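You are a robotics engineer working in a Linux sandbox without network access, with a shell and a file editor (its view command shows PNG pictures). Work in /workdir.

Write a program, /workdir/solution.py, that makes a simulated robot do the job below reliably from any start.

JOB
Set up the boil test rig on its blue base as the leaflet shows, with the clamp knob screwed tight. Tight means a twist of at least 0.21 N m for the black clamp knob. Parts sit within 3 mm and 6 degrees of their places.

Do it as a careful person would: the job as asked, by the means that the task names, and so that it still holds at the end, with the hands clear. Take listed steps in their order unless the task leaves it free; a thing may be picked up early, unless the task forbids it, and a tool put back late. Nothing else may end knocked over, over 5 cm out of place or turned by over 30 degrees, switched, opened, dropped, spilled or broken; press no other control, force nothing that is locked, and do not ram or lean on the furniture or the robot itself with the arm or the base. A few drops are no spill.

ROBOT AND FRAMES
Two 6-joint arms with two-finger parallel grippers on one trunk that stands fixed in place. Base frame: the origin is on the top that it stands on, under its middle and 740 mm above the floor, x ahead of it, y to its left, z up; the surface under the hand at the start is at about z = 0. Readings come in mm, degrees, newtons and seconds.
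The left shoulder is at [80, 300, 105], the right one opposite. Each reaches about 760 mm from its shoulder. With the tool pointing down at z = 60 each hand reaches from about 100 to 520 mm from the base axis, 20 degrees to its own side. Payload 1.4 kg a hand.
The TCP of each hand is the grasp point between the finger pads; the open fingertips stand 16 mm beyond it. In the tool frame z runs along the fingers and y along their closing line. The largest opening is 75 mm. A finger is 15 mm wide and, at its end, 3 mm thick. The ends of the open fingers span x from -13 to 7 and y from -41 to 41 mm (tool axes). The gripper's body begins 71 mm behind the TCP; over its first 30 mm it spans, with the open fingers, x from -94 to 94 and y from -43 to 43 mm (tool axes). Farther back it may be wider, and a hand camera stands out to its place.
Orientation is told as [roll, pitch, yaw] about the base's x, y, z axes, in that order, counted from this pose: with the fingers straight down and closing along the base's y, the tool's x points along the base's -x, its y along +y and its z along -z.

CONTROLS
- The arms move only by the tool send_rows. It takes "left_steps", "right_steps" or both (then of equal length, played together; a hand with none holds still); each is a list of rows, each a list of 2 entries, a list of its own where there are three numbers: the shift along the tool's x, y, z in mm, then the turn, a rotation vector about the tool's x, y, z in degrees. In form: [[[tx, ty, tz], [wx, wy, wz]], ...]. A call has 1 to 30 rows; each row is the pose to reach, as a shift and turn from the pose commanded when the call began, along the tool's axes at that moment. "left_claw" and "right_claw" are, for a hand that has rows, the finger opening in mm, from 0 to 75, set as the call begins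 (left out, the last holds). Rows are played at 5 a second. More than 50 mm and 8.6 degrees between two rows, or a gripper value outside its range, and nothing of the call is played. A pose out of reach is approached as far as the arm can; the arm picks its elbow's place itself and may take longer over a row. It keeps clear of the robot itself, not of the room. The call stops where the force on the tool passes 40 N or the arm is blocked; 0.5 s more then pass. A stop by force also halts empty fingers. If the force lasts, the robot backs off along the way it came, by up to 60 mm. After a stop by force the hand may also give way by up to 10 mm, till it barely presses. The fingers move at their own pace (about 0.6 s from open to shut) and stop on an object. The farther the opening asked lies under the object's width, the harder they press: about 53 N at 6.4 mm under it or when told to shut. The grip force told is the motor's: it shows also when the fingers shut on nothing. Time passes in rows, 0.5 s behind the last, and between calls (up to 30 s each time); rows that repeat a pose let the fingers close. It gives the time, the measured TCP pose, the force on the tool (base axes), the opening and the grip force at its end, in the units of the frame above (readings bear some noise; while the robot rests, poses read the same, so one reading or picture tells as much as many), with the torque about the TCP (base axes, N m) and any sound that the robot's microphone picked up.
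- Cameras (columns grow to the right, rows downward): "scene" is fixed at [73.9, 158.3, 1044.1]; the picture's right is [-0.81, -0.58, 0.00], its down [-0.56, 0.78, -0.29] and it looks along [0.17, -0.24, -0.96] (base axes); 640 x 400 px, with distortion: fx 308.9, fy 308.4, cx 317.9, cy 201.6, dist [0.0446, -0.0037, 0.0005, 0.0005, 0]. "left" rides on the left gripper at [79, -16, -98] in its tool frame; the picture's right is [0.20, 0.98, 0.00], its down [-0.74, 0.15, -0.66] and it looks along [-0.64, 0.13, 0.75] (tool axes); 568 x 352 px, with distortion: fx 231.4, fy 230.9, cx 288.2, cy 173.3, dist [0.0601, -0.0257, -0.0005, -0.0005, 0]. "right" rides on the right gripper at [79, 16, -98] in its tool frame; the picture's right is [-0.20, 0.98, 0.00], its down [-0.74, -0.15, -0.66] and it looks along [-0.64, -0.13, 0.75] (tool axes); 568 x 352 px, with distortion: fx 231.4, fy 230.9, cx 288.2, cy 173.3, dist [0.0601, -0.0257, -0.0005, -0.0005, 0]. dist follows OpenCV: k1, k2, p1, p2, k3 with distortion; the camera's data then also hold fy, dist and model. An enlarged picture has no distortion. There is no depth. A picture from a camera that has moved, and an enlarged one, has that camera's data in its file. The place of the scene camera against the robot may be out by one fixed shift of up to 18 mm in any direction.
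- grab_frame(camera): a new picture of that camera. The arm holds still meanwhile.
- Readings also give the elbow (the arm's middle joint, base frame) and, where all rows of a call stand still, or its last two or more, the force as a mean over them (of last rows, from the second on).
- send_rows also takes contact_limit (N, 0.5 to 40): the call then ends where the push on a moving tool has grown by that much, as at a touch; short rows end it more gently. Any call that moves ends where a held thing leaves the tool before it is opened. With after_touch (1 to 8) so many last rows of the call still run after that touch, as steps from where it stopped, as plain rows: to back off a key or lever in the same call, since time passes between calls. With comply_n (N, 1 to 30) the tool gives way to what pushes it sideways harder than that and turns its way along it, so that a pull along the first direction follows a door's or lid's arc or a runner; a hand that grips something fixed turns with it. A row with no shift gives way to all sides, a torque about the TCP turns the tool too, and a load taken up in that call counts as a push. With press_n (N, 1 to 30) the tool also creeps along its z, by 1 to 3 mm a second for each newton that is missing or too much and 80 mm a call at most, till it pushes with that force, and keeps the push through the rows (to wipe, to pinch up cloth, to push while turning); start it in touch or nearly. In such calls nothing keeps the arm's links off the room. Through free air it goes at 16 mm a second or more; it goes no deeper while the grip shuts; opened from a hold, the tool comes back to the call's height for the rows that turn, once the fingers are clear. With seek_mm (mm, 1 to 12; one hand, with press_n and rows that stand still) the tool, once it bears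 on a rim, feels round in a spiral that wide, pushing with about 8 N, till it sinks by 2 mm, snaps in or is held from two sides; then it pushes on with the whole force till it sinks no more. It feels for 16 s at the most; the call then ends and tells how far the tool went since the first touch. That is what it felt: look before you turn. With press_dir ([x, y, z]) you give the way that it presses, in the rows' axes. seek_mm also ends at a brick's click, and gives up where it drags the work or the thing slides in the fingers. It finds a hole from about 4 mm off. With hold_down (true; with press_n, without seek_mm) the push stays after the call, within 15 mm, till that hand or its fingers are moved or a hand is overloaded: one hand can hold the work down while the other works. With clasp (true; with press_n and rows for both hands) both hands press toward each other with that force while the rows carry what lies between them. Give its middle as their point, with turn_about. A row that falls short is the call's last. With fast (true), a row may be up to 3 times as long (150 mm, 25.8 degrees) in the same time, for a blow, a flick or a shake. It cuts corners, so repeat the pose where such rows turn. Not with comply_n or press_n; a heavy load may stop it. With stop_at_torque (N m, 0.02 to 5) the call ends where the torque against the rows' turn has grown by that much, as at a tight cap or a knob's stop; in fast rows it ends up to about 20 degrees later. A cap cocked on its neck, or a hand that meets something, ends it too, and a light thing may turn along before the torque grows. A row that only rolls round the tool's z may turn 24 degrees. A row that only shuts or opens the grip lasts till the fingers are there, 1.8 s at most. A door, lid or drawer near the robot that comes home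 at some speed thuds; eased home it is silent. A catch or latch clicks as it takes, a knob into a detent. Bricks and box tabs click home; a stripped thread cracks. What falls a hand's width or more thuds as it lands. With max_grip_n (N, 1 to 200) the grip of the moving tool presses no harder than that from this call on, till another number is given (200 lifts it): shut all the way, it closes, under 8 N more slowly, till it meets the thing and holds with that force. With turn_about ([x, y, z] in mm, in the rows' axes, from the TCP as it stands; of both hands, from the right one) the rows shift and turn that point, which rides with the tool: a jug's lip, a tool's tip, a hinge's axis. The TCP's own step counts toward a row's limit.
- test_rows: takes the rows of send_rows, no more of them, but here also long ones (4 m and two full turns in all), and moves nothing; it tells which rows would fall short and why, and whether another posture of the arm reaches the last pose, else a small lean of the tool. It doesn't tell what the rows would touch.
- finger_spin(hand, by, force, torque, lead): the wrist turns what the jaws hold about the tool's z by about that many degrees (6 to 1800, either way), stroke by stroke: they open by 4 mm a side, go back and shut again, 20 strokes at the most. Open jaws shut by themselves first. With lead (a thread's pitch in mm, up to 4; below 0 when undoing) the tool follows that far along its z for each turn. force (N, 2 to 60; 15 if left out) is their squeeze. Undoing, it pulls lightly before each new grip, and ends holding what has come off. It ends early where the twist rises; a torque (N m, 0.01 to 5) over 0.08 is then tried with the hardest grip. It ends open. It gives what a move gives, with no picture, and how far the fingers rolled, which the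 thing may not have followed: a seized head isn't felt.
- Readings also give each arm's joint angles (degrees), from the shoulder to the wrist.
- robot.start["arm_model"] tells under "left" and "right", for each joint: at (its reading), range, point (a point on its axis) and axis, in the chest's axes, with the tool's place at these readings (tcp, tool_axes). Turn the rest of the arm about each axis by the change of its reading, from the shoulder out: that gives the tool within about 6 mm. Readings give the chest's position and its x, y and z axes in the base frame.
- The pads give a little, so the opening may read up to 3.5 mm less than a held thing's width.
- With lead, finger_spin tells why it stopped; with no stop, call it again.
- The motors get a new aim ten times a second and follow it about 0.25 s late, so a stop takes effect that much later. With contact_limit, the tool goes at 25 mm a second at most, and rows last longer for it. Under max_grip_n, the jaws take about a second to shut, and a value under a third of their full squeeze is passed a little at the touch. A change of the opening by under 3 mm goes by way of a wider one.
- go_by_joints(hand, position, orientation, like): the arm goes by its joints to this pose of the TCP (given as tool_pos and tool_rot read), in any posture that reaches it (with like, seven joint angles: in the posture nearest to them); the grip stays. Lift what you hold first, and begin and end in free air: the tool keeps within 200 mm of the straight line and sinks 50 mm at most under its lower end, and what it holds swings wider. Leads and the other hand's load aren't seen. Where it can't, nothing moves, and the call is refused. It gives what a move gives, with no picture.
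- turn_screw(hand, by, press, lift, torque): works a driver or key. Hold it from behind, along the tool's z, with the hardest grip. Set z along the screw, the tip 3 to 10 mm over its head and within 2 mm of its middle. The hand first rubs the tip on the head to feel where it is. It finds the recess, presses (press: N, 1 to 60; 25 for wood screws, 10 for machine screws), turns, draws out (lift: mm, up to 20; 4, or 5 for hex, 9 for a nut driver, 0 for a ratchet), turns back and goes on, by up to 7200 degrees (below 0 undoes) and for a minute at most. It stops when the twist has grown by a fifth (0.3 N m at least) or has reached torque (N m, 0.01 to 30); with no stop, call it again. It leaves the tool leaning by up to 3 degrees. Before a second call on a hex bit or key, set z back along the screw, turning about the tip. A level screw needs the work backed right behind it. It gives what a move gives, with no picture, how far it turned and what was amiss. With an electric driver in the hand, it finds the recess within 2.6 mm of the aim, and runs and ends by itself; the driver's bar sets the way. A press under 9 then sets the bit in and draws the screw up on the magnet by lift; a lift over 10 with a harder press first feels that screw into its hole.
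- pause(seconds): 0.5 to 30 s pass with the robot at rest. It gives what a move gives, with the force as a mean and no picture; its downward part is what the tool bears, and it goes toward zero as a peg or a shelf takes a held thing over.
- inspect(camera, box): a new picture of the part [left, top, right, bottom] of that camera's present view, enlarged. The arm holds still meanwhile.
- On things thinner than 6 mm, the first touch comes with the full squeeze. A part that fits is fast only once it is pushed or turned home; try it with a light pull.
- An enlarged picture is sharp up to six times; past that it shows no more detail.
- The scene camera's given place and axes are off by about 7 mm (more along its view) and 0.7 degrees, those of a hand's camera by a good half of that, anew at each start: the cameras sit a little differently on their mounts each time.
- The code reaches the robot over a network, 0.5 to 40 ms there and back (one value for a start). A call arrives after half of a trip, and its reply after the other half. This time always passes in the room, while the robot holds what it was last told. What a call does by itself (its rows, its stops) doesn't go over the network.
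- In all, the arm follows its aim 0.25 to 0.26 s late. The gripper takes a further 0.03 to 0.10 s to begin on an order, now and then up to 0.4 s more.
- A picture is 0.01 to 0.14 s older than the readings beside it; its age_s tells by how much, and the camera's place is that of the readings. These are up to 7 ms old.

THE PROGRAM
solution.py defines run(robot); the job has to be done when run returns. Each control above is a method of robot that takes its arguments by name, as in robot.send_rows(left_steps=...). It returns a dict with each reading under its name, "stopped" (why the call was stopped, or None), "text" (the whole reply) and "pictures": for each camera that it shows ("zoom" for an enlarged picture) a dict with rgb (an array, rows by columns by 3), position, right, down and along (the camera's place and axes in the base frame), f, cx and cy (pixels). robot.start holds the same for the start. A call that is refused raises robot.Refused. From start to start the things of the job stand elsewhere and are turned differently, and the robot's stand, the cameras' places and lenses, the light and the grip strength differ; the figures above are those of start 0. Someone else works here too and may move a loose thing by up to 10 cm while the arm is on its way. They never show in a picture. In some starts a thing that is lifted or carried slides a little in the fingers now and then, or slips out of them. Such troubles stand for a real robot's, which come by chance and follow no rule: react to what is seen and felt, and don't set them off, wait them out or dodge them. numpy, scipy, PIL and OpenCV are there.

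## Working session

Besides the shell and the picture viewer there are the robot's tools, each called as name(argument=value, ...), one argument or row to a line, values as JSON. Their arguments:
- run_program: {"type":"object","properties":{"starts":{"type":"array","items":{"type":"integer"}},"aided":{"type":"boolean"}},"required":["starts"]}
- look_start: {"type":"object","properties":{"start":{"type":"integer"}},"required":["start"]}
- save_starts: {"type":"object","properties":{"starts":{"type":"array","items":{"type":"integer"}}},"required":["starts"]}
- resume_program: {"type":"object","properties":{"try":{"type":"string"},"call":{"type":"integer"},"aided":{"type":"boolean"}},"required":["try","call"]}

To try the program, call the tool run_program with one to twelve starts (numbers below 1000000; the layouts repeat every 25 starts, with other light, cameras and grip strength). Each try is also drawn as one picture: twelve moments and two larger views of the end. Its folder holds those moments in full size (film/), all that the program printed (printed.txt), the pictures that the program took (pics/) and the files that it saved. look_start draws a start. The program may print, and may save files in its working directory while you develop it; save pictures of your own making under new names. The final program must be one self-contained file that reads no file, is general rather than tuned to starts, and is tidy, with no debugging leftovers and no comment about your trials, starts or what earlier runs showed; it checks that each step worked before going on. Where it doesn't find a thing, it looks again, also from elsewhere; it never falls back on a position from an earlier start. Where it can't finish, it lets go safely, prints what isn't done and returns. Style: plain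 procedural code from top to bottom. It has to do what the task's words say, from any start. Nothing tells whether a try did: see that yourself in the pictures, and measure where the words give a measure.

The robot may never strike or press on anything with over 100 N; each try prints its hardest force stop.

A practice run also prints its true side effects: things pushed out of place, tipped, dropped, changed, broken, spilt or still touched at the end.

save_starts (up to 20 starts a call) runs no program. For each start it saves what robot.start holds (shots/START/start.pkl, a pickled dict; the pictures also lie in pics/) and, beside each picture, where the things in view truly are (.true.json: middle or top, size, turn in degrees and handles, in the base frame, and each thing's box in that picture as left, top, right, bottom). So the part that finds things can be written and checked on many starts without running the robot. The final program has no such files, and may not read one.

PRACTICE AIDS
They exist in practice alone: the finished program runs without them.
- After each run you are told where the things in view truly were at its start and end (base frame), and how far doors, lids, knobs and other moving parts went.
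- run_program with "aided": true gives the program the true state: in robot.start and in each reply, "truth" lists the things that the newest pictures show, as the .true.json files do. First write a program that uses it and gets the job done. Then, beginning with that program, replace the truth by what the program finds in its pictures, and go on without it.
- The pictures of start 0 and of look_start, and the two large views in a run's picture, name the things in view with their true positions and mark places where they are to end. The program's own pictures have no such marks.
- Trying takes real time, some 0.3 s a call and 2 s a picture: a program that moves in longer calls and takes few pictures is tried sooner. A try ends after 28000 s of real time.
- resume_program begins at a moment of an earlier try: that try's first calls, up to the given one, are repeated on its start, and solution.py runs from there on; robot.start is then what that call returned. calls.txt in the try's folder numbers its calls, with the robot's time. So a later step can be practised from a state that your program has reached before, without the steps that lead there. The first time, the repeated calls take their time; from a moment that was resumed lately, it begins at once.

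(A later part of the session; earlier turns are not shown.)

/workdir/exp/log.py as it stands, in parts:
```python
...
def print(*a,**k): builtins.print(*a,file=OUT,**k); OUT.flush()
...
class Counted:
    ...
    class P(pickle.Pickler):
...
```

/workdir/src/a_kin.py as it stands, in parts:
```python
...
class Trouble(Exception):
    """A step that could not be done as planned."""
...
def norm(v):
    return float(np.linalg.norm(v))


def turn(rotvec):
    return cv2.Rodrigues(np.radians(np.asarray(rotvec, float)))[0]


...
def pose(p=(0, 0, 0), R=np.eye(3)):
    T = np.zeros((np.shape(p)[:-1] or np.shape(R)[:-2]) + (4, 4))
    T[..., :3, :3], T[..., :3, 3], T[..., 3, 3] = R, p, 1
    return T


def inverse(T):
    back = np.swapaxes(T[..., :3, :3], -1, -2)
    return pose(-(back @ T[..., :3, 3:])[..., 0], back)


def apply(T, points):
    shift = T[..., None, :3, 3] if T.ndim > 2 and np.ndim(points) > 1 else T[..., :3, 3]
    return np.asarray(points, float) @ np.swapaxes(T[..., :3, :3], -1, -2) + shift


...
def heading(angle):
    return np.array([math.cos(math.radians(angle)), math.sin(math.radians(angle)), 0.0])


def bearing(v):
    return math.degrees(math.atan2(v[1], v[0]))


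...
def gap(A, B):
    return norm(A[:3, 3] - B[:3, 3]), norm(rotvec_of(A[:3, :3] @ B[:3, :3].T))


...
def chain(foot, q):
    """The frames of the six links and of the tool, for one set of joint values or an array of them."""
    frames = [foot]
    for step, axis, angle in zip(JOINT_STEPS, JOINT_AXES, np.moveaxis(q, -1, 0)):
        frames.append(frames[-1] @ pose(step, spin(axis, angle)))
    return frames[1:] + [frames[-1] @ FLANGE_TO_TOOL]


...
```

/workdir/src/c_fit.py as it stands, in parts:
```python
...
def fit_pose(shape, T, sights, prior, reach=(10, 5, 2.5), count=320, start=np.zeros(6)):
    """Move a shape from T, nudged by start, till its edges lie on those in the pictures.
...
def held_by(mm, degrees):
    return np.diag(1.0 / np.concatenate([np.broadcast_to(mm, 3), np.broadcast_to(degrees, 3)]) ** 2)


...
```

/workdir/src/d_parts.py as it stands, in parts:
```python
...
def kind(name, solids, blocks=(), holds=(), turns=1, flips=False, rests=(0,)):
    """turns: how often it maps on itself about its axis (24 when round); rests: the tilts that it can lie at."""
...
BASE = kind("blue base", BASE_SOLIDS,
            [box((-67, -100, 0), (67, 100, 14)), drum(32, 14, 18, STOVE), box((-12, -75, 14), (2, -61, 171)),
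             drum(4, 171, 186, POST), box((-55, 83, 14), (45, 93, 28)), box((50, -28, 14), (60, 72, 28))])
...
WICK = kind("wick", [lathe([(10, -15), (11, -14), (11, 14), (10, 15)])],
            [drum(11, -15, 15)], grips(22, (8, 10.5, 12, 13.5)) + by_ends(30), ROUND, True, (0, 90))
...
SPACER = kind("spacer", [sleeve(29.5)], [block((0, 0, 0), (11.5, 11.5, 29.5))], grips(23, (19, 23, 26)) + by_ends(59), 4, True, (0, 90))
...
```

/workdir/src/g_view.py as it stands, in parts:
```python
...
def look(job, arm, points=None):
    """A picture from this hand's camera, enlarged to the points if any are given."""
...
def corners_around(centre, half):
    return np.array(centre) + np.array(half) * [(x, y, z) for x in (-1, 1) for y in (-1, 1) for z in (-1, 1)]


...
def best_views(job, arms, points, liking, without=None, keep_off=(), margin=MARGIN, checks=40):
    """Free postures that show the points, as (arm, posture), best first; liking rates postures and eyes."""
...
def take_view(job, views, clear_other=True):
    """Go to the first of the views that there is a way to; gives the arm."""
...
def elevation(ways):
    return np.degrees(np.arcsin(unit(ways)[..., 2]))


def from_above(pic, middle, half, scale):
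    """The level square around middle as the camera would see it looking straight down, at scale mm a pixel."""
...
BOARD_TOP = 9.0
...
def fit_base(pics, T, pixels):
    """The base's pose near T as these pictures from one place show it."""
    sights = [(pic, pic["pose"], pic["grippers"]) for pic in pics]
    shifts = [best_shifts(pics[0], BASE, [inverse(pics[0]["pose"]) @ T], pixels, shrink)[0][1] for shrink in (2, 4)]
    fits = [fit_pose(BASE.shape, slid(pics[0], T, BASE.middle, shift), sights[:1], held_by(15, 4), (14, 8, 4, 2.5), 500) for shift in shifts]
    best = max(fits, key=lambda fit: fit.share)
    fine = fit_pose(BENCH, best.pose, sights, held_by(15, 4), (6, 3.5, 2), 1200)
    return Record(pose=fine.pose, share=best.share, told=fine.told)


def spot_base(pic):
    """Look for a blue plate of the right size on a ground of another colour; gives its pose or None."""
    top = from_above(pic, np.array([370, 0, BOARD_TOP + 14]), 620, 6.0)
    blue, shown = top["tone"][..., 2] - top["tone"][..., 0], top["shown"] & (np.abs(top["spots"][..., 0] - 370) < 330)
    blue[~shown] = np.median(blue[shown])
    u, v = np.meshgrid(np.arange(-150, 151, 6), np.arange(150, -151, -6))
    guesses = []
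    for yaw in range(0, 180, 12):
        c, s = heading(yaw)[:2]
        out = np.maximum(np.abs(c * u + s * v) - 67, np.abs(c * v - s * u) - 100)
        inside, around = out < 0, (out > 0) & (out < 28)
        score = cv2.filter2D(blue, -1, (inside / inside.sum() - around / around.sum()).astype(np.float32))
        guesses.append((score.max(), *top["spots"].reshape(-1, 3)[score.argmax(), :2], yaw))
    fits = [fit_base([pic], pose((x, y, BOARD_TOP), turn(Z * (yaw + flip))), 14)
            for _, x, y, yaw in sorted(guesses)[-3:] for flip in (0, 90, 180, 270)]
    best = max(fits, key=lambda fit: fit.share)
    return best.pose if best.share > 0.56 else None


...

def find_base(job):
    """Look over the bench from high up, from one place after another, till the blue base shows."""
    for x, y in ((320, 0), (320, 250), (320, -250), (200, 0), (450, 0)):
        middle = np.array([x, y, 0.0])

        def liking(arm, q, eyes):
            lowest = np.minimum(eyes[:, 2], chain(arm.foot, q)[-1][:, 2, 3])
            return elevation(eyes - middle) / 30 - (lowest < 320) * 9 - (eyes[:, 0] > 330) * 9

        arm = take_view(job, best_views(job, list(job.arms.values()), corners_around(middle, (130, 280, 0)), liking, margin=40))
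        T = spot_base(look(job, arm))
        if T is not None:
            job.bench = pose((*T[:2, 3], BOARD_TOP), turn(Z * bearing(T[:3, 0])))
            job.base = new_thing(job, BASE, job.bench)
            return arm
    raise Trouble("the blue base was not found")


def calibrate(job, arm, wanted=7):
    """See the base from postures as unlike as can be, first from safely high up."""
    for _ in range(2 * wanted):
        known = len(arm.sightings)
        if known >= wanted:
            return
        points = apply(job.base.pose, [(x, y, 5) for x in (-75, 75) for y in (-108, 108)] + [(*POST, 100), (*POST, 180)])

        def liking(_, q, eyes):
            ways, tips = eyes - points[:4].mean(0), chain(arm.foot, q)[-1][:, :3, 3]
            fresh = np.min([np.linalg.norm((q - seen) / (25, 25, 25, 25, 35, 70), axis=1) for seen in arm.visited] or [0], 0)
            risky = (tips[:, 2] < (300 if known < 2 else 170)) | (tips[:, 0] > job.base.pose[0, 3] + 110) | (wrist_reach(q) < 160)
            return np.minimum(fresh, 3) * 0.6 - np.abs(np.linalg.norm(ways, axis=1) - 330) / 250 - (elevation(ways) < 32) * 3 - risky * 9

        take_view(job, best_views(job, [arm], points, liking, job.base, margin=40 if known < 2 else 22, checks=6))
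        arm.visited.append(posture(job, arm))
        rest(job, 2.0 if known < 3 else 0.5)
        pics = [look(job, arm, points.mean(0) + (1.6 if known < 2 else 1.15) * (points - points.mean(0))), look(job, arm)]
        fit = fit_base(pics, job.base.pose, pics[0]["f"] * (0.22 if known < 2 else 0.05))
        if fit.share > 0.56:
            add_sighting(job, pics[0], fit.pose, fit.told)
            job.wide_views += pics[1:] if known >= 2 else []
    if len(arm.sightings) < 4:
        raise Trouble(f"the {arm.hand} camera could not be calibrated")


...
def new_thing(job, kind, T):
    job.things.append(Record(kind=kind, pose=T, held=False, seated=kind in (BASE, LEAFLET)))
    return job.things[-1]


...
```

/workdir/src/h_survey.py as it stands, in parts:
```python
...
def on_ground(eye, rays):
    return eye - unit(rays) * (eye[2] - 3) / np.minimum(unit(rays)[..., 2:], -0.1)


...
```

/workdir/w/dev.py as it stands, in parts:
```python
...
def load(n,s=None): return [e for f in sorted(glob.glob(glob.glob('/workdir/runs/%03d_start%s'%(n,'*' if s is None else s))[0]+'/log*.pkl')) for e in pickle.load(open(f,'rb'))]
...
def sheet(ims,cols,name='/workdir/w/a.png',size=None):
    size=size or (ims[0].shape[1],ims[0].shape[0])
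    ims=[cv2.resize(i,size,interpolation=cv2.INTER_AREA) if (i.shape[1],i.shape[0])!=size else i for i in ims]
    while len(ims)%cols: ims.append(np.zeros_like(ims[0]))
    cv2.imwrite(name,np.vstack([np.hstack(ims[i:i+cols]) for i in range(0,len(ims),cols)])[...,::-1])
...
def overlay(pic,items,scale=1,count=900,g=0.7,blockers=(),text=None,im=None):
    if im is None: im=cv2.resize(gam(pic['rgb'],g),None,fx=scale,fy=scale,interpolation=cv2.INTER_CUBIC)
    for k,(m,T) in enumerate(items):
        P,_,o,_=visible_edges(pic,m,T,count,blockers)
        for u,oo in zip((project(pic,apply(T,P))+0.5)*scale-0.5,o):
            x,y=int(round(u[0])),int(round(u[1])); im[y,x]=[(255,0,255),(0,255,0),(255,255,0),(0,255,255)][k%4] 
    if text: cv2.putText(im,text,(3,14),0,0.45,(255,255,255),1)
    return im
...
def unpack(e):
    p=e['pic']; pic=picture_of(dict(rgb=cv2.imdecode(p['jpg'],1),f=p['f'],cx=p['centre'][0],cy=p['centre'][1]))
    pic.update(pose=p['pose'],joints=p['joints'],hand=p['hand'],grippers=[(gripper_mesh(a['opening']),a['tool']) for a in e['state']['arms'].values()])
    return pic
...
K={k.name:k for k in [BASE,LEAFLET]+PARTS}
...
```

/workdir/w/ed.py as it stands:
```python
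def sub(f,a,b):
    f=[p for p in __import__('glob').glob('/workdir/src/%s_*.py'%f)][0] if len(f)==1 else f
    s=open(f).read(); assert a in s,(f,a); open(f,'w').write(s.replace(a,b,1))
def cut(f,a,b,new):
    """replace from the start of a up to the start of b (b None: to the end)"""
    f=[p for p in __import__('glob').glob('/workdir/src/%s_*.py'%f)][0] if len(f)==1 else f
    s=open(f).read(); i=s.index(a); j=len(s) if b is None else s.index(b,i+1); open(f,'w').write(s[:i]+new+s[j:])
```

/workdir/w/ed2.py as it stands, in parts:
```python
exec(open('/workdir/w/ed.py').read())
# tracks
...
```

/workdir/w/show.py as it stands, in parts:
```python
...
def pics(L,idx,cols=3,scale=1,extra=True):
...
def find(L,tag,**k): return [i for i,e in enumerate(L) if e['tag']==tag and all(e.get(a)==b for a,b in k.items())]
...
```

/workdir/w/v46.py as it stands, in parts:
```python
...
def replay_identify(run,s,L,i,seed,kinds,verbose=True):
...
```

View /workdir/w/a.png

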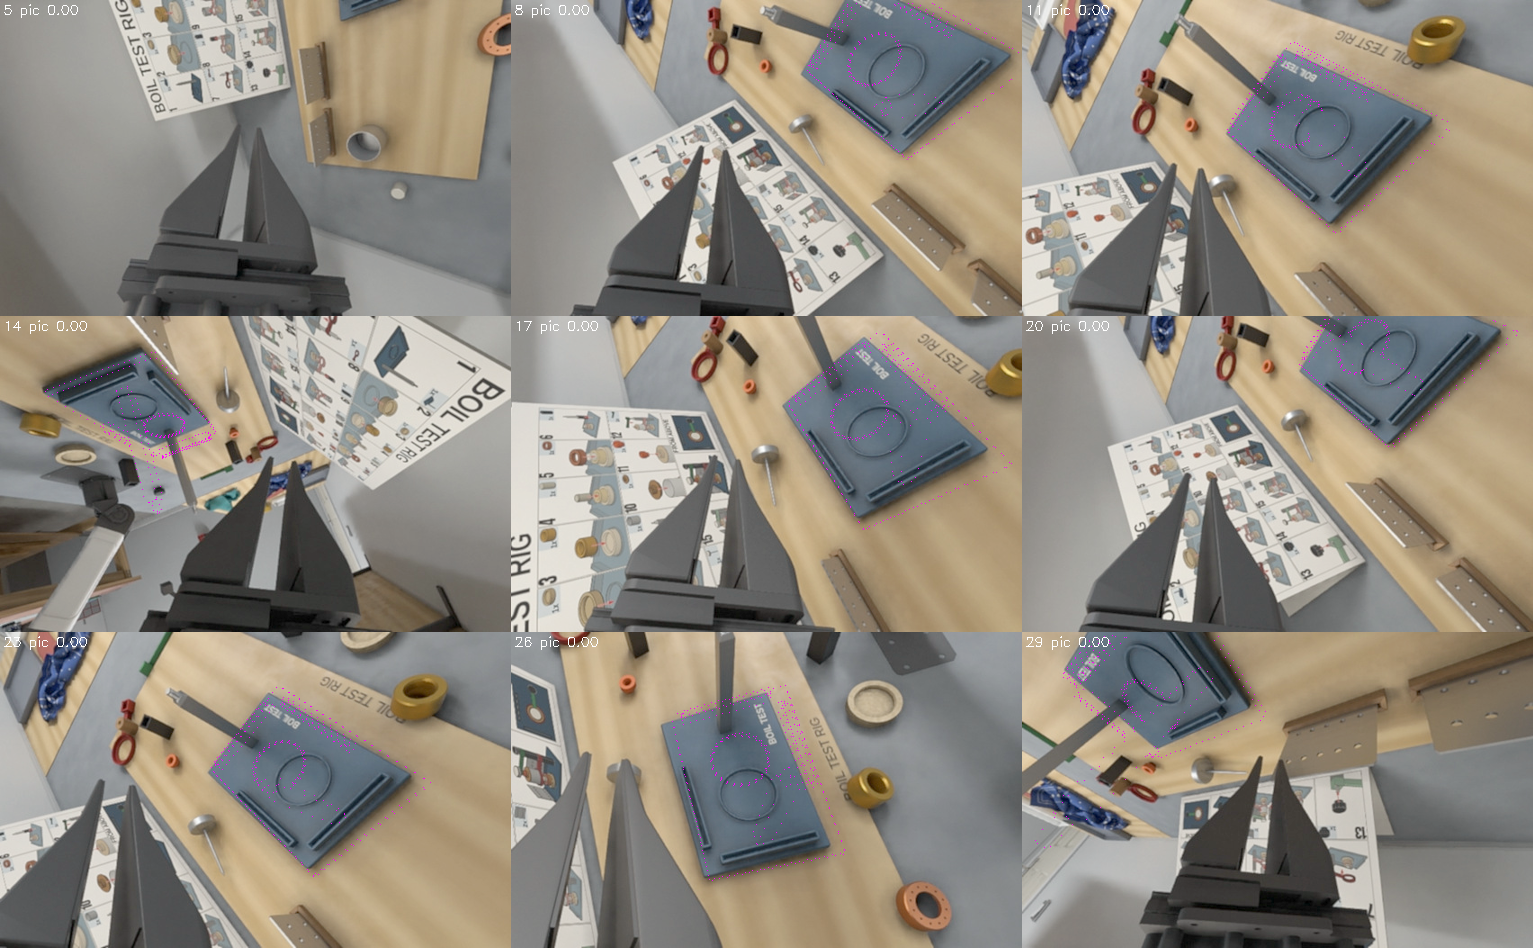

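```bash
cd /workdir/w; cat > v61.py <<'EOF'
exec(open('show.py').read().split("\nif __name__")[0])
import itertools
def spot(pic):
    top = from_above(pic, np.array([370, 0, BOARD_TOP + 14]), 620, 6.0)
    blue, shown = top["tone"][..., 2] - top["tone"][..., 0], top["shown"] & (np.abs(top["spots"][..., 0] - 370) < 330)
    blue[~shown] = np.median(blue[shown])
    u, v = np.meshgrid(np.arange(-150, 151, 6), np.arange(150, -151, -6))
    guesses = []
    for yaw in range(0, 180, 12):
        c, s = heading(yaw)[:2]
        out = np.maximum(np.abs(c * u + s * v) - 67, np.abs(c * v - s * u) - 100)
        inside, around = out < 0, (out > 0) & (out < 28)
        score = cv2.filter2D(blue, -1, (inside / inside.sum() - around / around.sum()).astype(np.float32))
        guesses.append((score.max(), *top["spots"].reshape(-1, 3)[score.argmax(), :2], yaw))
    fits = [fit_base([pic], pose((x, y, BOARD_TOP), turn(Z * (yaw + flip))), 14)
            for _, x, y, yaw in sorted(guesses)[-3:] for flip in (0, 90, 180, 270)]
    for f in fits:
        g=fit_pose(BASE.shape,f.pose,[(pic,pic['pose'],pic['grippers'])],held_by(1,1),(2.5,),500); f.in_view=g.in_view; f.ev=g.evidence
    best=max(fits,key=lambda f:f.share); other=max([f for f in fits if gap(f.pose,best.pose)[1]>40],key=lambda f:f.share)
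    return '%.2f v%.2f yaw %d (2nd %.2f)'%(best.share,best.in_view,bearing(best.pose[:3,0]),other.share)
for d in sorted(glob.glob('../runs/03[57]_*')):
    run,s=int(d.split('/')[-1][:3]),int(d.split('start')[-1]); L=pickle.load(open(d+'/log_000.pkl','rb'))
    print(s,[L[i]['pic']['hand'][0]+' '+spot(unpack(L[i])) for i in find(L,'pic',by='find_base')])
EOF
python v61.py
```

```text
51 ['l 0.35 v0.94 yaw -87 (2nd 0.34)', 'r 0.79 v0.31 yaw 0 (2nd 0.73)']
52 ['l 0.78 v0.90 yaw -2 (2nd 0.44)']
59 ['l 0.77 v1.00 yaw 0 (2nd 0.43)']
60 ['l 0.77 v0.95 yaw -2 (2nd 0.48)']
62 ['l 0.21 v0.92 yaw 1 (2nd 0.18)', 'r 0.77 v0.46 yaw 0 (2nd 0.44)']
70 ['l 0.72 v0.76 yaw 2 (2nd 0.64)']
71 ['l 0.76 v0.55 yaw 0 (2nd 0.62)']
72 ['l 0.80 v1.00 yaw -1 (2nd 0.48)']
73 ['l 0.78 v0.95 yaw 0 (2nd 0.48)']
74 ['l 0.16 v0.89 yaw -4 (2nd 0.13)', 'r 0.76 v0.52 yaw 0 (2nd 0.52)']
75 ['l 0.21 v0.92 yaw 2 (2nd 0.17)', 'r 0.73 v0.41 yaw 1 (2nd 0.54)']
91 ['l 0.74 v0.59 yaw 1 (2nd 0.65)']
100 ['l 0.19 v0.91 yaw -3 (2nd 0.16)', 'r 0.80 v0.45 yaw 1 (2nd 0.60)']
101 ['l 0.64 v0.08 yaw -92 (2nd 0.64)']
102 ['l 0.80 v0.87 yaw -2 (2nd 0.46)']
103 ['l 0.77 v1.00 yaw 1 (2nd 0.45)']
109 ['l 0.81 v1.00 yaw 0 (2nd 0.45)']
110 ['l 0.78 v0.96 yaw -1 (2nd 0.48)']
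111 ['l 0.75 v1.00 yaw 0 (2nd 0.46)']
114 ['l 0.38 v0.91 yaw 0 (2nd 0.36)', 'r 0.81 v0.37 yaw 0 (2nd 0.50)']
116 ['l 0.78 v0.55 yaw 1 (2nd 0.66)']
117 ['l 0.75 v0.77 yaw -1 (2nd 0.51)']
121 ['l 0.78 v0.52 yaw 0 (2nd 0.66)']
123 ['l 0.77 v0.93 yaw 0 (2nd 0.44)']
```

```bash
cd /workdir/w; cat > ed3.py <<'EOF'
exec(open('/workdir/w/ed.py').read())
sub('g','share=best.share, told=fine.told)','share=best.share, in_view=best.in_view, told=fine.told)')
sub('g','on a ground of another colour; gives its pose or None."""','on a ground of another colour; gives the best fit."""')
sub('g','''    best = max(fits, key=lambda fit: fit.share)
    return best.pose if best.share > 0.56 else None
''','''    return max(fits, key=lambda fit: fit.share * min(fit.in_view, 0.3))
''')
cut('g','def find_base(','def calibrate(','''def find_base(job):
    """Look over the bench from high up, from one place after another, and again where a part of the blue base shows, till most of it does."""
    for x, y in 2 * [(320, 0), (320, -250), (320, 250), (200, 0), (450, 0)]:
        points = corners_around((x, y, 0), (130, 280, 0))

        def liking(arm, q, eyes):
            lowest = np.minimum(eyes[:, 2], chain(arm.foot, q)[-1][:, 2, 3])
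            return elevation(eyes - points.mean(0)) / 30 - (lowest < 320) * 9 - (eyes[:, 0] > 330) * 9

        for _ in range(3):
            arm = take_view(job, best_views(job, list(job.arms.values()), points, liking, margin=40))
            fit = spot_base(look(job, arm))
            if fit.share < 0.56:
                break
            if fit.in_view > 0.7:
                job.bench = pose((*fit.pose[:2, 3], BOARD_TOP), turn(Z * bearing(fit.pose[:3, 0])))
                job.base = new_thing(job, BASE, job.bench)
                return arm
            points = corners_around(fit.pose[:3, 3] + 40 * Z, (80, 110, 40))
    raise Trouble("the blue base was not found")


''')
EOF
python ed3.py; cat > v62.py <<'EOF'
exec(open('show.py').read().split("\nif __name__")[0])
idx=[];ims=[]
for s in (103,111,116,109,114):
    L=load(37,s)
    for i in find(L,'grip'):
        seq=[]
        for j in range(i+1,i+40):
            if L[j]['tag']=='grip' or L[j]['tag']=='hold': break
            if L[j]['tag']=='take': seq.append(j)
        if L[j]['tag']!='hold' and seq and len([k for k in seq if L[k]['tries']==3])<2 or (s==109 and L[i]['kind']=='bung'):
            print(s,L[i]['kind'],[(k,L[k]['tries'],round(L[k]['share'],2),round(L[k]['in_view'],2)) for k in seq])
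            e=L[seq[0]]; p=L[e['n']]; pic=unpack(p); ims.append(overlay(pic,[(K[e['kind']].shape,inverse(pic['pose'])@e['pose'])],0.9,count=300,text=f'{s} {seq[0]}'))
sheet(ims[:9],3)
EOF
python v62.py
```

```text
103 spacer [(420, 17, np.float64(0.83), np.float64(0.71)), (423, 3, np.float64(0.81), np.float64(0.96))]
103 knob [(1013, 17, np.float64(0.37), np.float64(1.0)), (1014, 41, np.float64(0.52), np.float64(1.0)), (1015, 5, np.float64(0.33), np.float64(1.0))]
103 knob [(1033, 17, np.float64(0.39), np.float64(1.0)), (1034, 41, np.float64(0.38), np.float64(1.0)), (1035, 5, np.float64(0.31), np.float64(1.0))]
103 knob [(1047, 17, np.float64(0.26), np.float64(1.0)), (1048, 41, np.float64(0.35), np.float64(1.0)), (1049, 5, np.float64(0.25), np.float64(1.0))]
111 knob [(1018, 17, np.float64(0.1), np.float64(1.0)), (1019, 41, np.float64(0.1), np.float64(1.0)), (1020, 5, np.float64(0.09), np.float64(1.0))]
116 knob [(1015, 17, np.float64(0.01), np.float64(1.0)), (1016, 41, np.float64(0.01), np.float64(1.0)), (1017, 5, np.float64(0.01), np.float64(1.0))]
109 bung [(815, 17, np.float64(0.88), np.float64(1.0)), (816, 5, np.float64(0.51), np.float64(1.0)), (819, 3, np.float64(0.9), np.float64(1.0)), (822, 3, np.float64(0.03), np.float64(1.0))]
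109 bung [(834, 17, np.float64(0.88), np.float64(1.0)), (835, 5, np.float64(0.48), np.float64(1.0)), (838, 3, np.float64(0.88), np.float64(1.0)), (841, 3, np.float64(0.87), np.float64(1.0))]
114 heat tile [(97, 17, np.float64(0.05), np.float64(1.0)), (98, 41, np.float64(0.08), np.float64(1.0)), (99, 5, np.float64(0.08), np.float64(1.0))]
```

View /workdir/w/a.png

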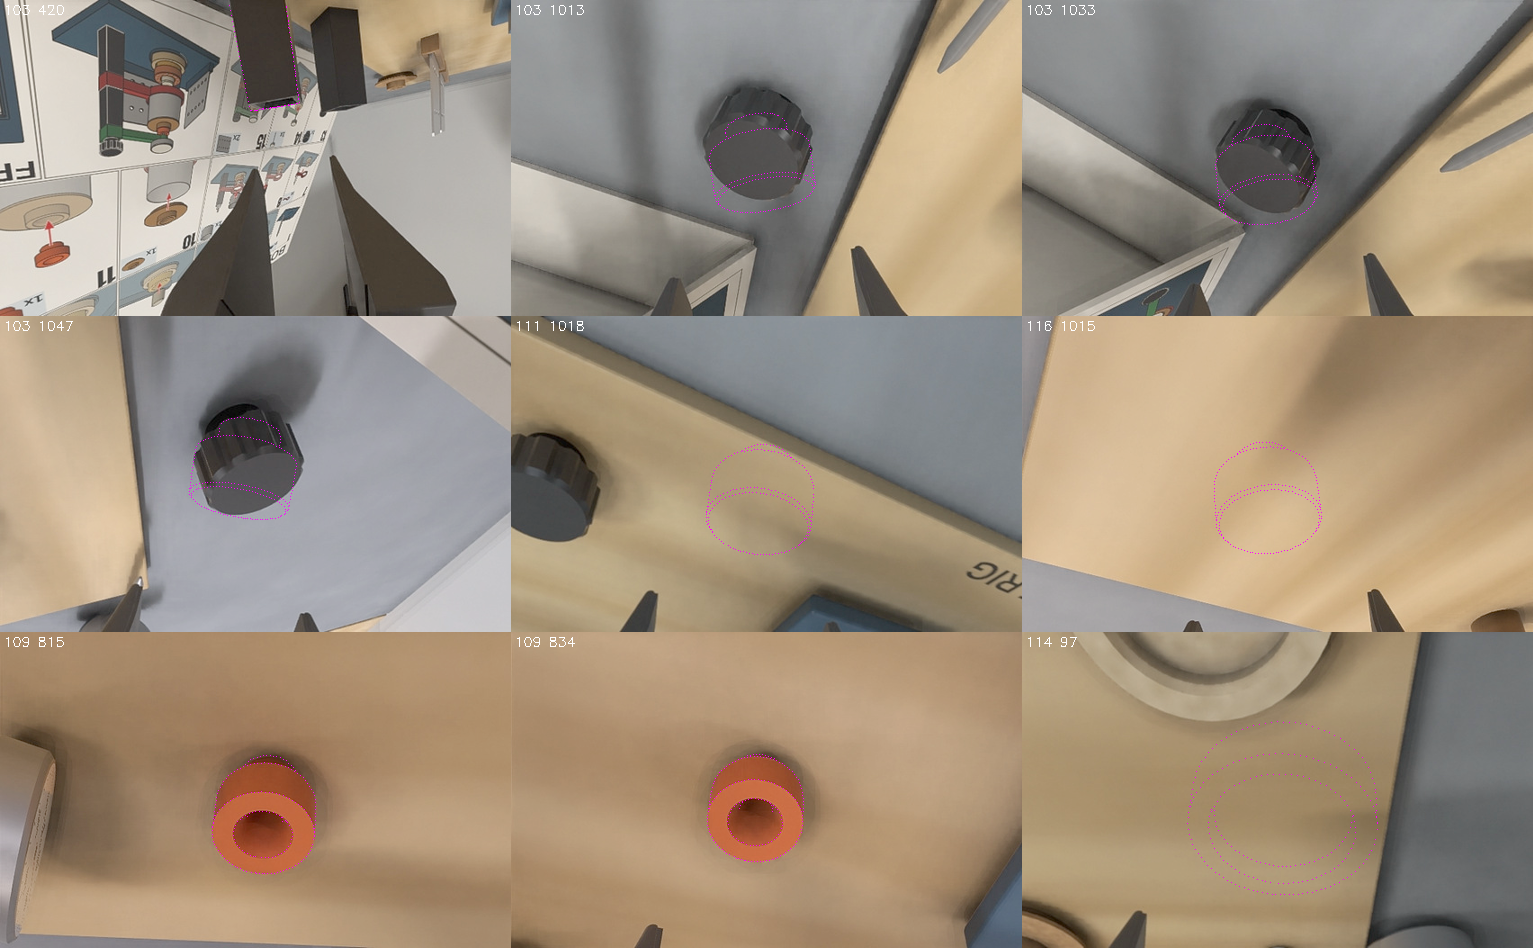

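```bash
cd /workdir/w; sed 's/seen.*\]//' ../runs/037_start114/out.txt | cut -c1-170 | head -60; cat v46.py | cut -c1-250
```

```text
172.4 [ 314.12 -119.45] 15
181 s heat tile l 2.6    ! the heat tile is not where it was
213 s heat tile l 2.9     left -0.8/0 2   
279 s burner l 3.2     left -0.2/0 2   
  ! the wick was not found
  ! the wick was not found
  ! the wick was not found
  ! the wick was not found
  ! the wick was not found
  ! the wick was not found
4912 s wick l 4.4     left -0.7/0 2   
4977 s simmer ring r 0.6     left -1.5/0 2   
5054 s spacer r 5.5     left 35.7/36 2   
5140 s pot ring r 6.7 regrip 5198 s pot ring l 1.3     left -0.4/0 2   
  STOP 5275.3 ['travel', 'take_view', 'inspect_thing'] None
  ! 5281 s spacer r 3.7     left -0.3/0 2   
5361 s pot l 0.3     left -0.4/0 2   
5433 s lid r 3.1     left -0.5/0 2   
5500 s bung r 3.4    STOP 5531.6 ['travel', 'seat', 'deliver'] stopped in row 20 (right hand): the held thing left the tool; the commanded pose is now the measured one
  ! the bung slipped out of the fingers
5549 s bung r 3.0     left -1.0/0 2   
5617 s probe arm r 5.7 regrip 5669 s probe arm l 1.6    STOP 5696.3 ['follow', 'glide', 'lift'] stopped in row 7 (left hand): the held thing left the tool; the commanded 
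  ! the probe arm slipped out of the fingers
5719 s probe arm l 1.5     left 0.7/0 2   
5787 s knob r 0.4     left -0.7/0 2   
5844 s strokes of 105 right cost 5.5
   firm 76 [0.1  0.18 0.34 0.39 0.39 0.37 0.54] z 183.8
   firm 14 [0.39 0.48 0.63] z 183.6
6417 s thermometer r 3.5     left 1.4/0 2   
6487 s draft screen l 2.2     left -0.1/0 2   
6544 s draft screen r 1.4     left -0.9/0 2   
cpu 1176
exec(open('show.py').read().split("\nif __name__")[0])
import inspect as _i
def replay_identify(run,s,L,i,seed,kinds,verbose=True):
    e=L[i]; job=job_from(run,s,e,0); pic=unpack(e); arm=job.arms[pic['hand']]; pic['arm']=arm
    pic=with_clear_cells(job,pic,rim_of(BOARD)); grid=colours_around(job,pic,seed); fits=[]
    for kind in kinds:
        for T in guesses_at(job,pic,kind,seed):
            fit=fit_lying(job,pic,kind,T); fit.kind=kind; fit.miss=colour_miss(kind,colour_under(kind,fit.pose,grid)); fit.start=T; fits.append(fit)
            if verbose: print(kind.name,T[:3,2].round(2),fit.pose[:3,3].round(1),fit.pose[:3,2].round(2),'ev %.0f share %.2f view %.2f miss %.1f'%(fit.evidence,fit.share,fit.in_view,fit.miss))
    print('elev',elevation(pic['pose'][:3,3]-seed),norm(pic['pose'][:3,3]-seed),pic['f'])
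    return pic,fits
if __name__=='__main__':
    L=load(35,73); ims=[]
    for i,seed in ((345,(452,-38,14)),(353,(452,-38,14)),(391,(247,-208,14)),(392,(247,-208,14)),(393,(247,-208,14))):
        print(i); 
        if any(n=='simmer ring' for n,*_ in L[i]['state']['things']): print('known'); continue
        pic,fits=replay_identify(35,73,L,i,np.array(seed,float),[SIMMER])
        for f in sorted(fits,key=lambda f:-f.evidence)[:3]:
            im=overlay(pic,[(SIMMER.shape,inverse(pic['pose'])@f.pose)],3,count=300); c=(project(pic,apply(inverse(pic['pose']),f.pose[:3,3]))*3).astype(int)
            im=np.pad(im,((200,200),(200,200),(0,0))); ims.append(im[c[1]:c[1]+400,c[0]:c[0]+400])
    sheet(ims,3)
```

```bash
cd /workdir/w; cat > v63.py <<'EOF'
exec(open('v46.py').read().split("\nif __name__")[0])
L=load(37,114); g=find(L,'grip'); a,b=g[2],g[3]; print(a,b,[t[1][:3,3].round() for t in L[b]['state']['things'] if t[0]=='wick'])
W=np.array([392,222,24.])
print([(n,T[:3,3].round().tolist()) for n,T,h,sd in L[a]['state']['things'] if norm(T[:3,3]-W)<130])
seen=[]
for i in range(0,b):
    e=L[i]
    if e['tag']=='pic' and e['by']=='identify':
        p=e['pic']; P=apply(inverse(p['pose']),W); uv=p['f']*P[:2]/P[2]+p['centre']
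        if P[2]>0 and norm(uv-p['size']/2)<35: seen.append(i)
print(len(seen),seen[:30])
ims=[]
for i in [x for x in seen if x>a][:3]+seen[:1]:
    print(i,[n for n,T,h,sd in L[i]['state']['things'] if norm(T[:3,3]-W)<30])
    pic,fits=replay_identify(37,114,L,i,W*(1,1,0)+14*Z,[WICK]); f=max(fits,key=lambda f:f.evidence)
    ims.append(overlay(pic,[(WICK.shape,inverse(pic['pose'])@f.pose)],1.3,count=60))
sheet(ims,2)
EOF
python v63.py
```

```text
183 2335 [array([392., 224.,  25.])]
[('draft screen', [425.0, 180.0, 54.0]), ('pot', [400.0, 287.0, 29.0]), ('spacer', [403.0, 240.0, 23.0]), ('lid', [379.0, 110.0, 17.0]), ('burner', [501.0, 162.0, 18.0])]
5 [70, 91, 93, 110, 2257]
2257 []
wick [0. 0. 1.] [394.  222.6  23.9] [-0.03 -0.04  1.  ] ev 51 share 0.81 view 0.82 miss 0.6
wick [0.61 0.79 0.  ] [395.6 223.7  19.6] [0.67 0.74 0.  ] ev 15 share 0.53 view 0.90 miss 0.7
wick [0.79 0.61 0.  ] [395.5 223.7  19.7] [ 0.68  0.73 -0.01] ev 14 share 0.52 view 0.89 miss 0.7
wick [0.38 0.92 0.  ] [395.7 223.   20. ] [0.61 0.79 0.02] ev 14 share 0.52 view 0.90 miss 0.7
wick [0.13 0.99 0.  ] [396.5 222.8  19.9] [0.26 0.97 0.02] ev -10 share 0.35 view 0.92 miss 0.7
wick [ 0. -1.  0.] [402.2 221.9  20.4] [-0.09 -1.   -0.03] ev -4 share 0.38 view 0.75 miss 0.6
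elev 54.74042706336361 486.3067297288465 623.0
70 []
wick [0. 0. 1.] [392.3 222.2  24.2] [-0.05 -0.04  1.  ] ev 50 share 0.81 view 0.84 miss 0.6
wick [0.71 0.71 0.  ] [394.  222.2  19.4] [ 0.73  0.69 -0.  ] ev 12 share 0.51 view 0.88 miss 0.7
wick [0.87 0.5  0.  ] [393.4 223.1  19.5] [ 0.85  0.53 -0.01] ev 11 share 0.50 view 0.87 miss 0.6
wick [0.97 0.26 0.  ] [393.4 223.3  19.6] [ 0.87  0.49 -0.02] ev 11 share 0.50 view 0.86 miss 0.6
wick [0.5  0.87 0.  ] [394.  222.1  19.5] [0.71 0.7  0.  ] ev 11 share 0.50 view 0.89 miss 0.7
wick [0.26 0.97 0.  ] [400.4 220.5  19.9] [ 0.23  0.97 -0.  ] ev -2 share 0.40 view 0.81 miss 0.6
elev 58.599171038139744 461.8239874543416 566.9
```

View /workdir/w/a.png

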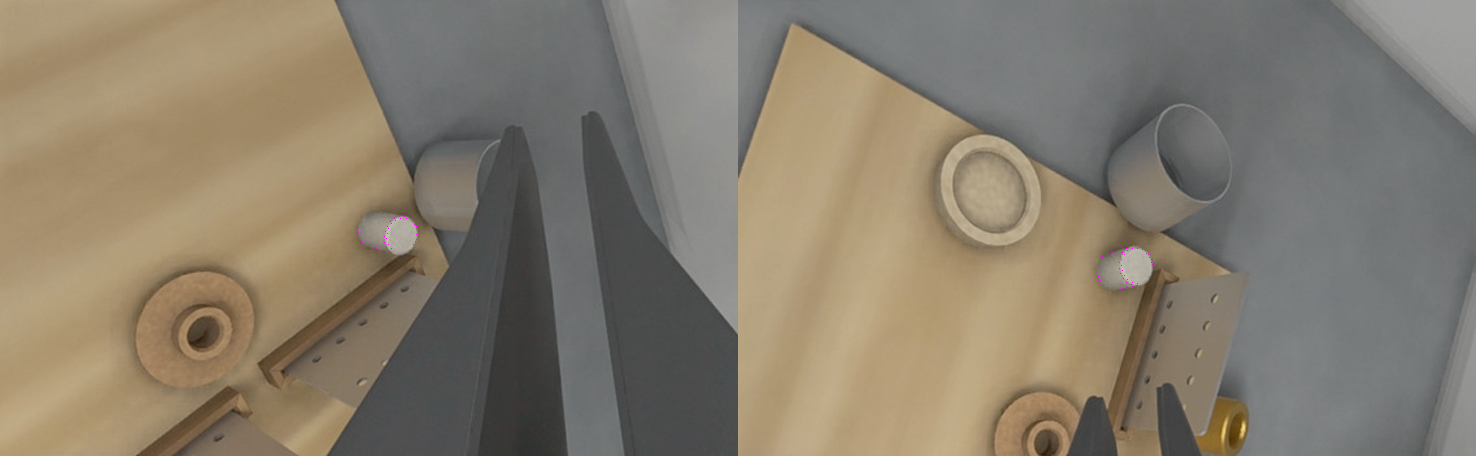

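```bash
cd /workdir/w; cat > v64.py <<'EOF'
exec(open('v46.py').read().split("\nif __name__")[0])
L=load(37,114); W=np.array([392,222,24.]); last=None; ims=[]
for i in range(0,190):
    e=L[i]
    if e['tag']=='pic':
        now=[(n,T[:3,3].round().tolist()) for n,T,h,sd in e['state']['things'] if norm(T[:3,3]-W)<40]
        if now!=last: print(i,e['by'],now); last=now
for i,seed in ((110,(398,232,14)),):
    pic,fits=replay_identify(37,114,L,i,np.array(seed,float),[WICK,SPACER],False)
    for f in sorted(fits,key=lambda f:-f.evidence)[:4]: print(f.kind.name,f.pose[:3,3],f.pose[:3,2],'ev %.0f sh %.2f v %.2f miss %.1f'%(f.evidence,f.share,f.in_view,f.miss))
pics(L,[91,93,109,110,111,112],3,0.9)
EOF
python v64.py
```

```text
6 find_base []
71 identify [('wick', [392.0, 222.0, 24.0])]
88 identify []
92 identify [('spacer', [403.0, 240.0, 23.0])]
elev 42.238361017200795 349.9989328091472 247.4Traceback (most recent call last):
  File "/workdir/w/v64.py", line 11, in <module>
    pics(L,[91,93,109,110,111,112],3,0.9)
    ~~~~^^^^^^^^^^^^^^^^^^^^^^^^^^^^^^^^^
  File "<string>", line 14, in pics
  File "<string>", line 76, in unpack
KeyError: 'pic'
```

View /workdir/w/a.png

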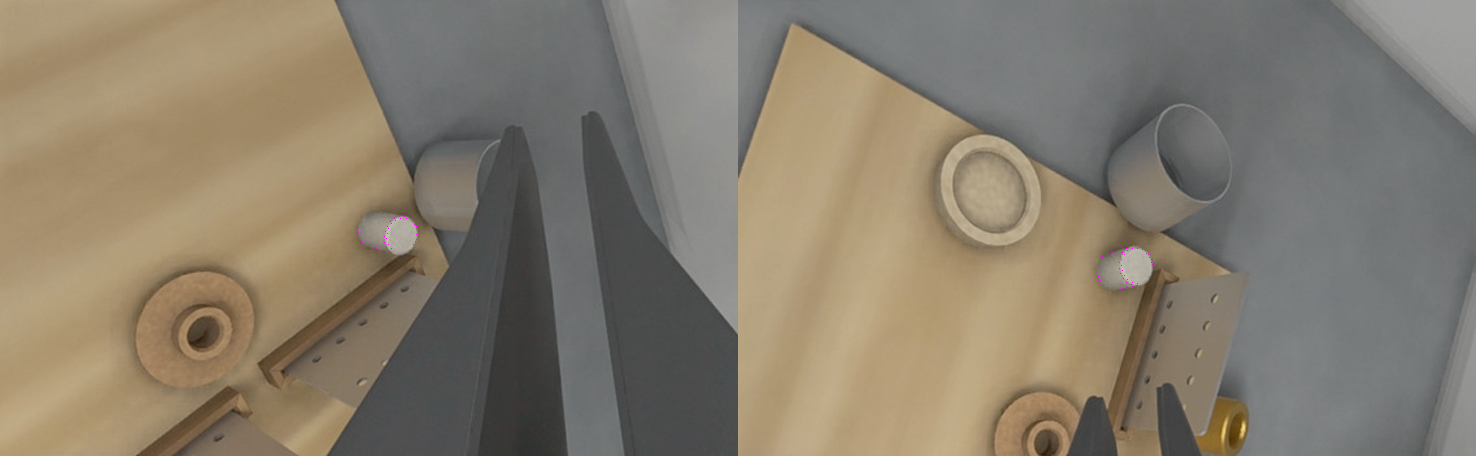

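```bash
cd /workdir/w; cat > v64.py <<'EOF'
exec(open('v46.py').read().split("\nif __name__")[0])
L=load(37,114); W=np.array([392,222,24.]); ims=[]
e=L[91]; p=e['pic']; C=p['pose']; seed=on_ground(C[:3,3],C[:3,2][None])[0]; seed=np.array([398,232,14.])
pic,fits=replay_identify(37,114,L,91,seed,[WICK,SPACER],False)
for f in sorted(fits,key=lambda f:-f.evidence)[:5]: print(f.kind.name,f.pose[:3,3],f.pose[:3,2],'ev %.0f sh %.2f v %.2f miss %.1f'%(f.evidence,f.share,f.in_view,f.miss))
T=[T for n,T,h,sd in L[92]['state']['things'] if n=='spacer' and norm(T[:3,3]-W)<40][0]; print(T.round(2))
ims=[overlay(pic,[(SPACER.shape,inverse(pic['pose'])@T)],1.35,count=200)]
for i in (87,93): 
    pic=unpack(L[i]); ims.append(overlay(pic,[(K[n].shape,inverse(pic['pose'])@T) for n,T,h,sd in L[i]['state']['things']],1.35,count=200))
sheet(ims,2)
EOF
python v64.py
```

```text
elev 50.078955426546734 298.9464205660562 394.4
spacer [402.77 239.7   23.43] [ 0.63  0.78 -0.01] ev 43 sh 0.70 v 0.49 miss 1.2
wick [391.48 224.89  24.71] [ 0.03 -0.05  1.  ] ev 31 sh 0.74 v 0.65 miss 1.2
wick [393.42 223.49  22.66] [ 0.76 -0.61  0.21] ev 15 sh 0.56 v 0.71 miss 1.2
wick [394.75 222.44  20.41] [ 0.76 -0.65  0.02] ev 14 sh 0.54 v 0.77 miss 1.2
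wick [394.58 222.53  20.54] [ 0.77 -0.64  0.03] ev 13 sh 0.54 v 0.77 miss 1.2
[[ -0.74   0.22   0.63 402.96]
 [  0.61  -0.18   0.77 239.59]
 [  0.29   0.96  -0.01  23.3 ]
 [  0.     0.     0.     1.  ]]
```

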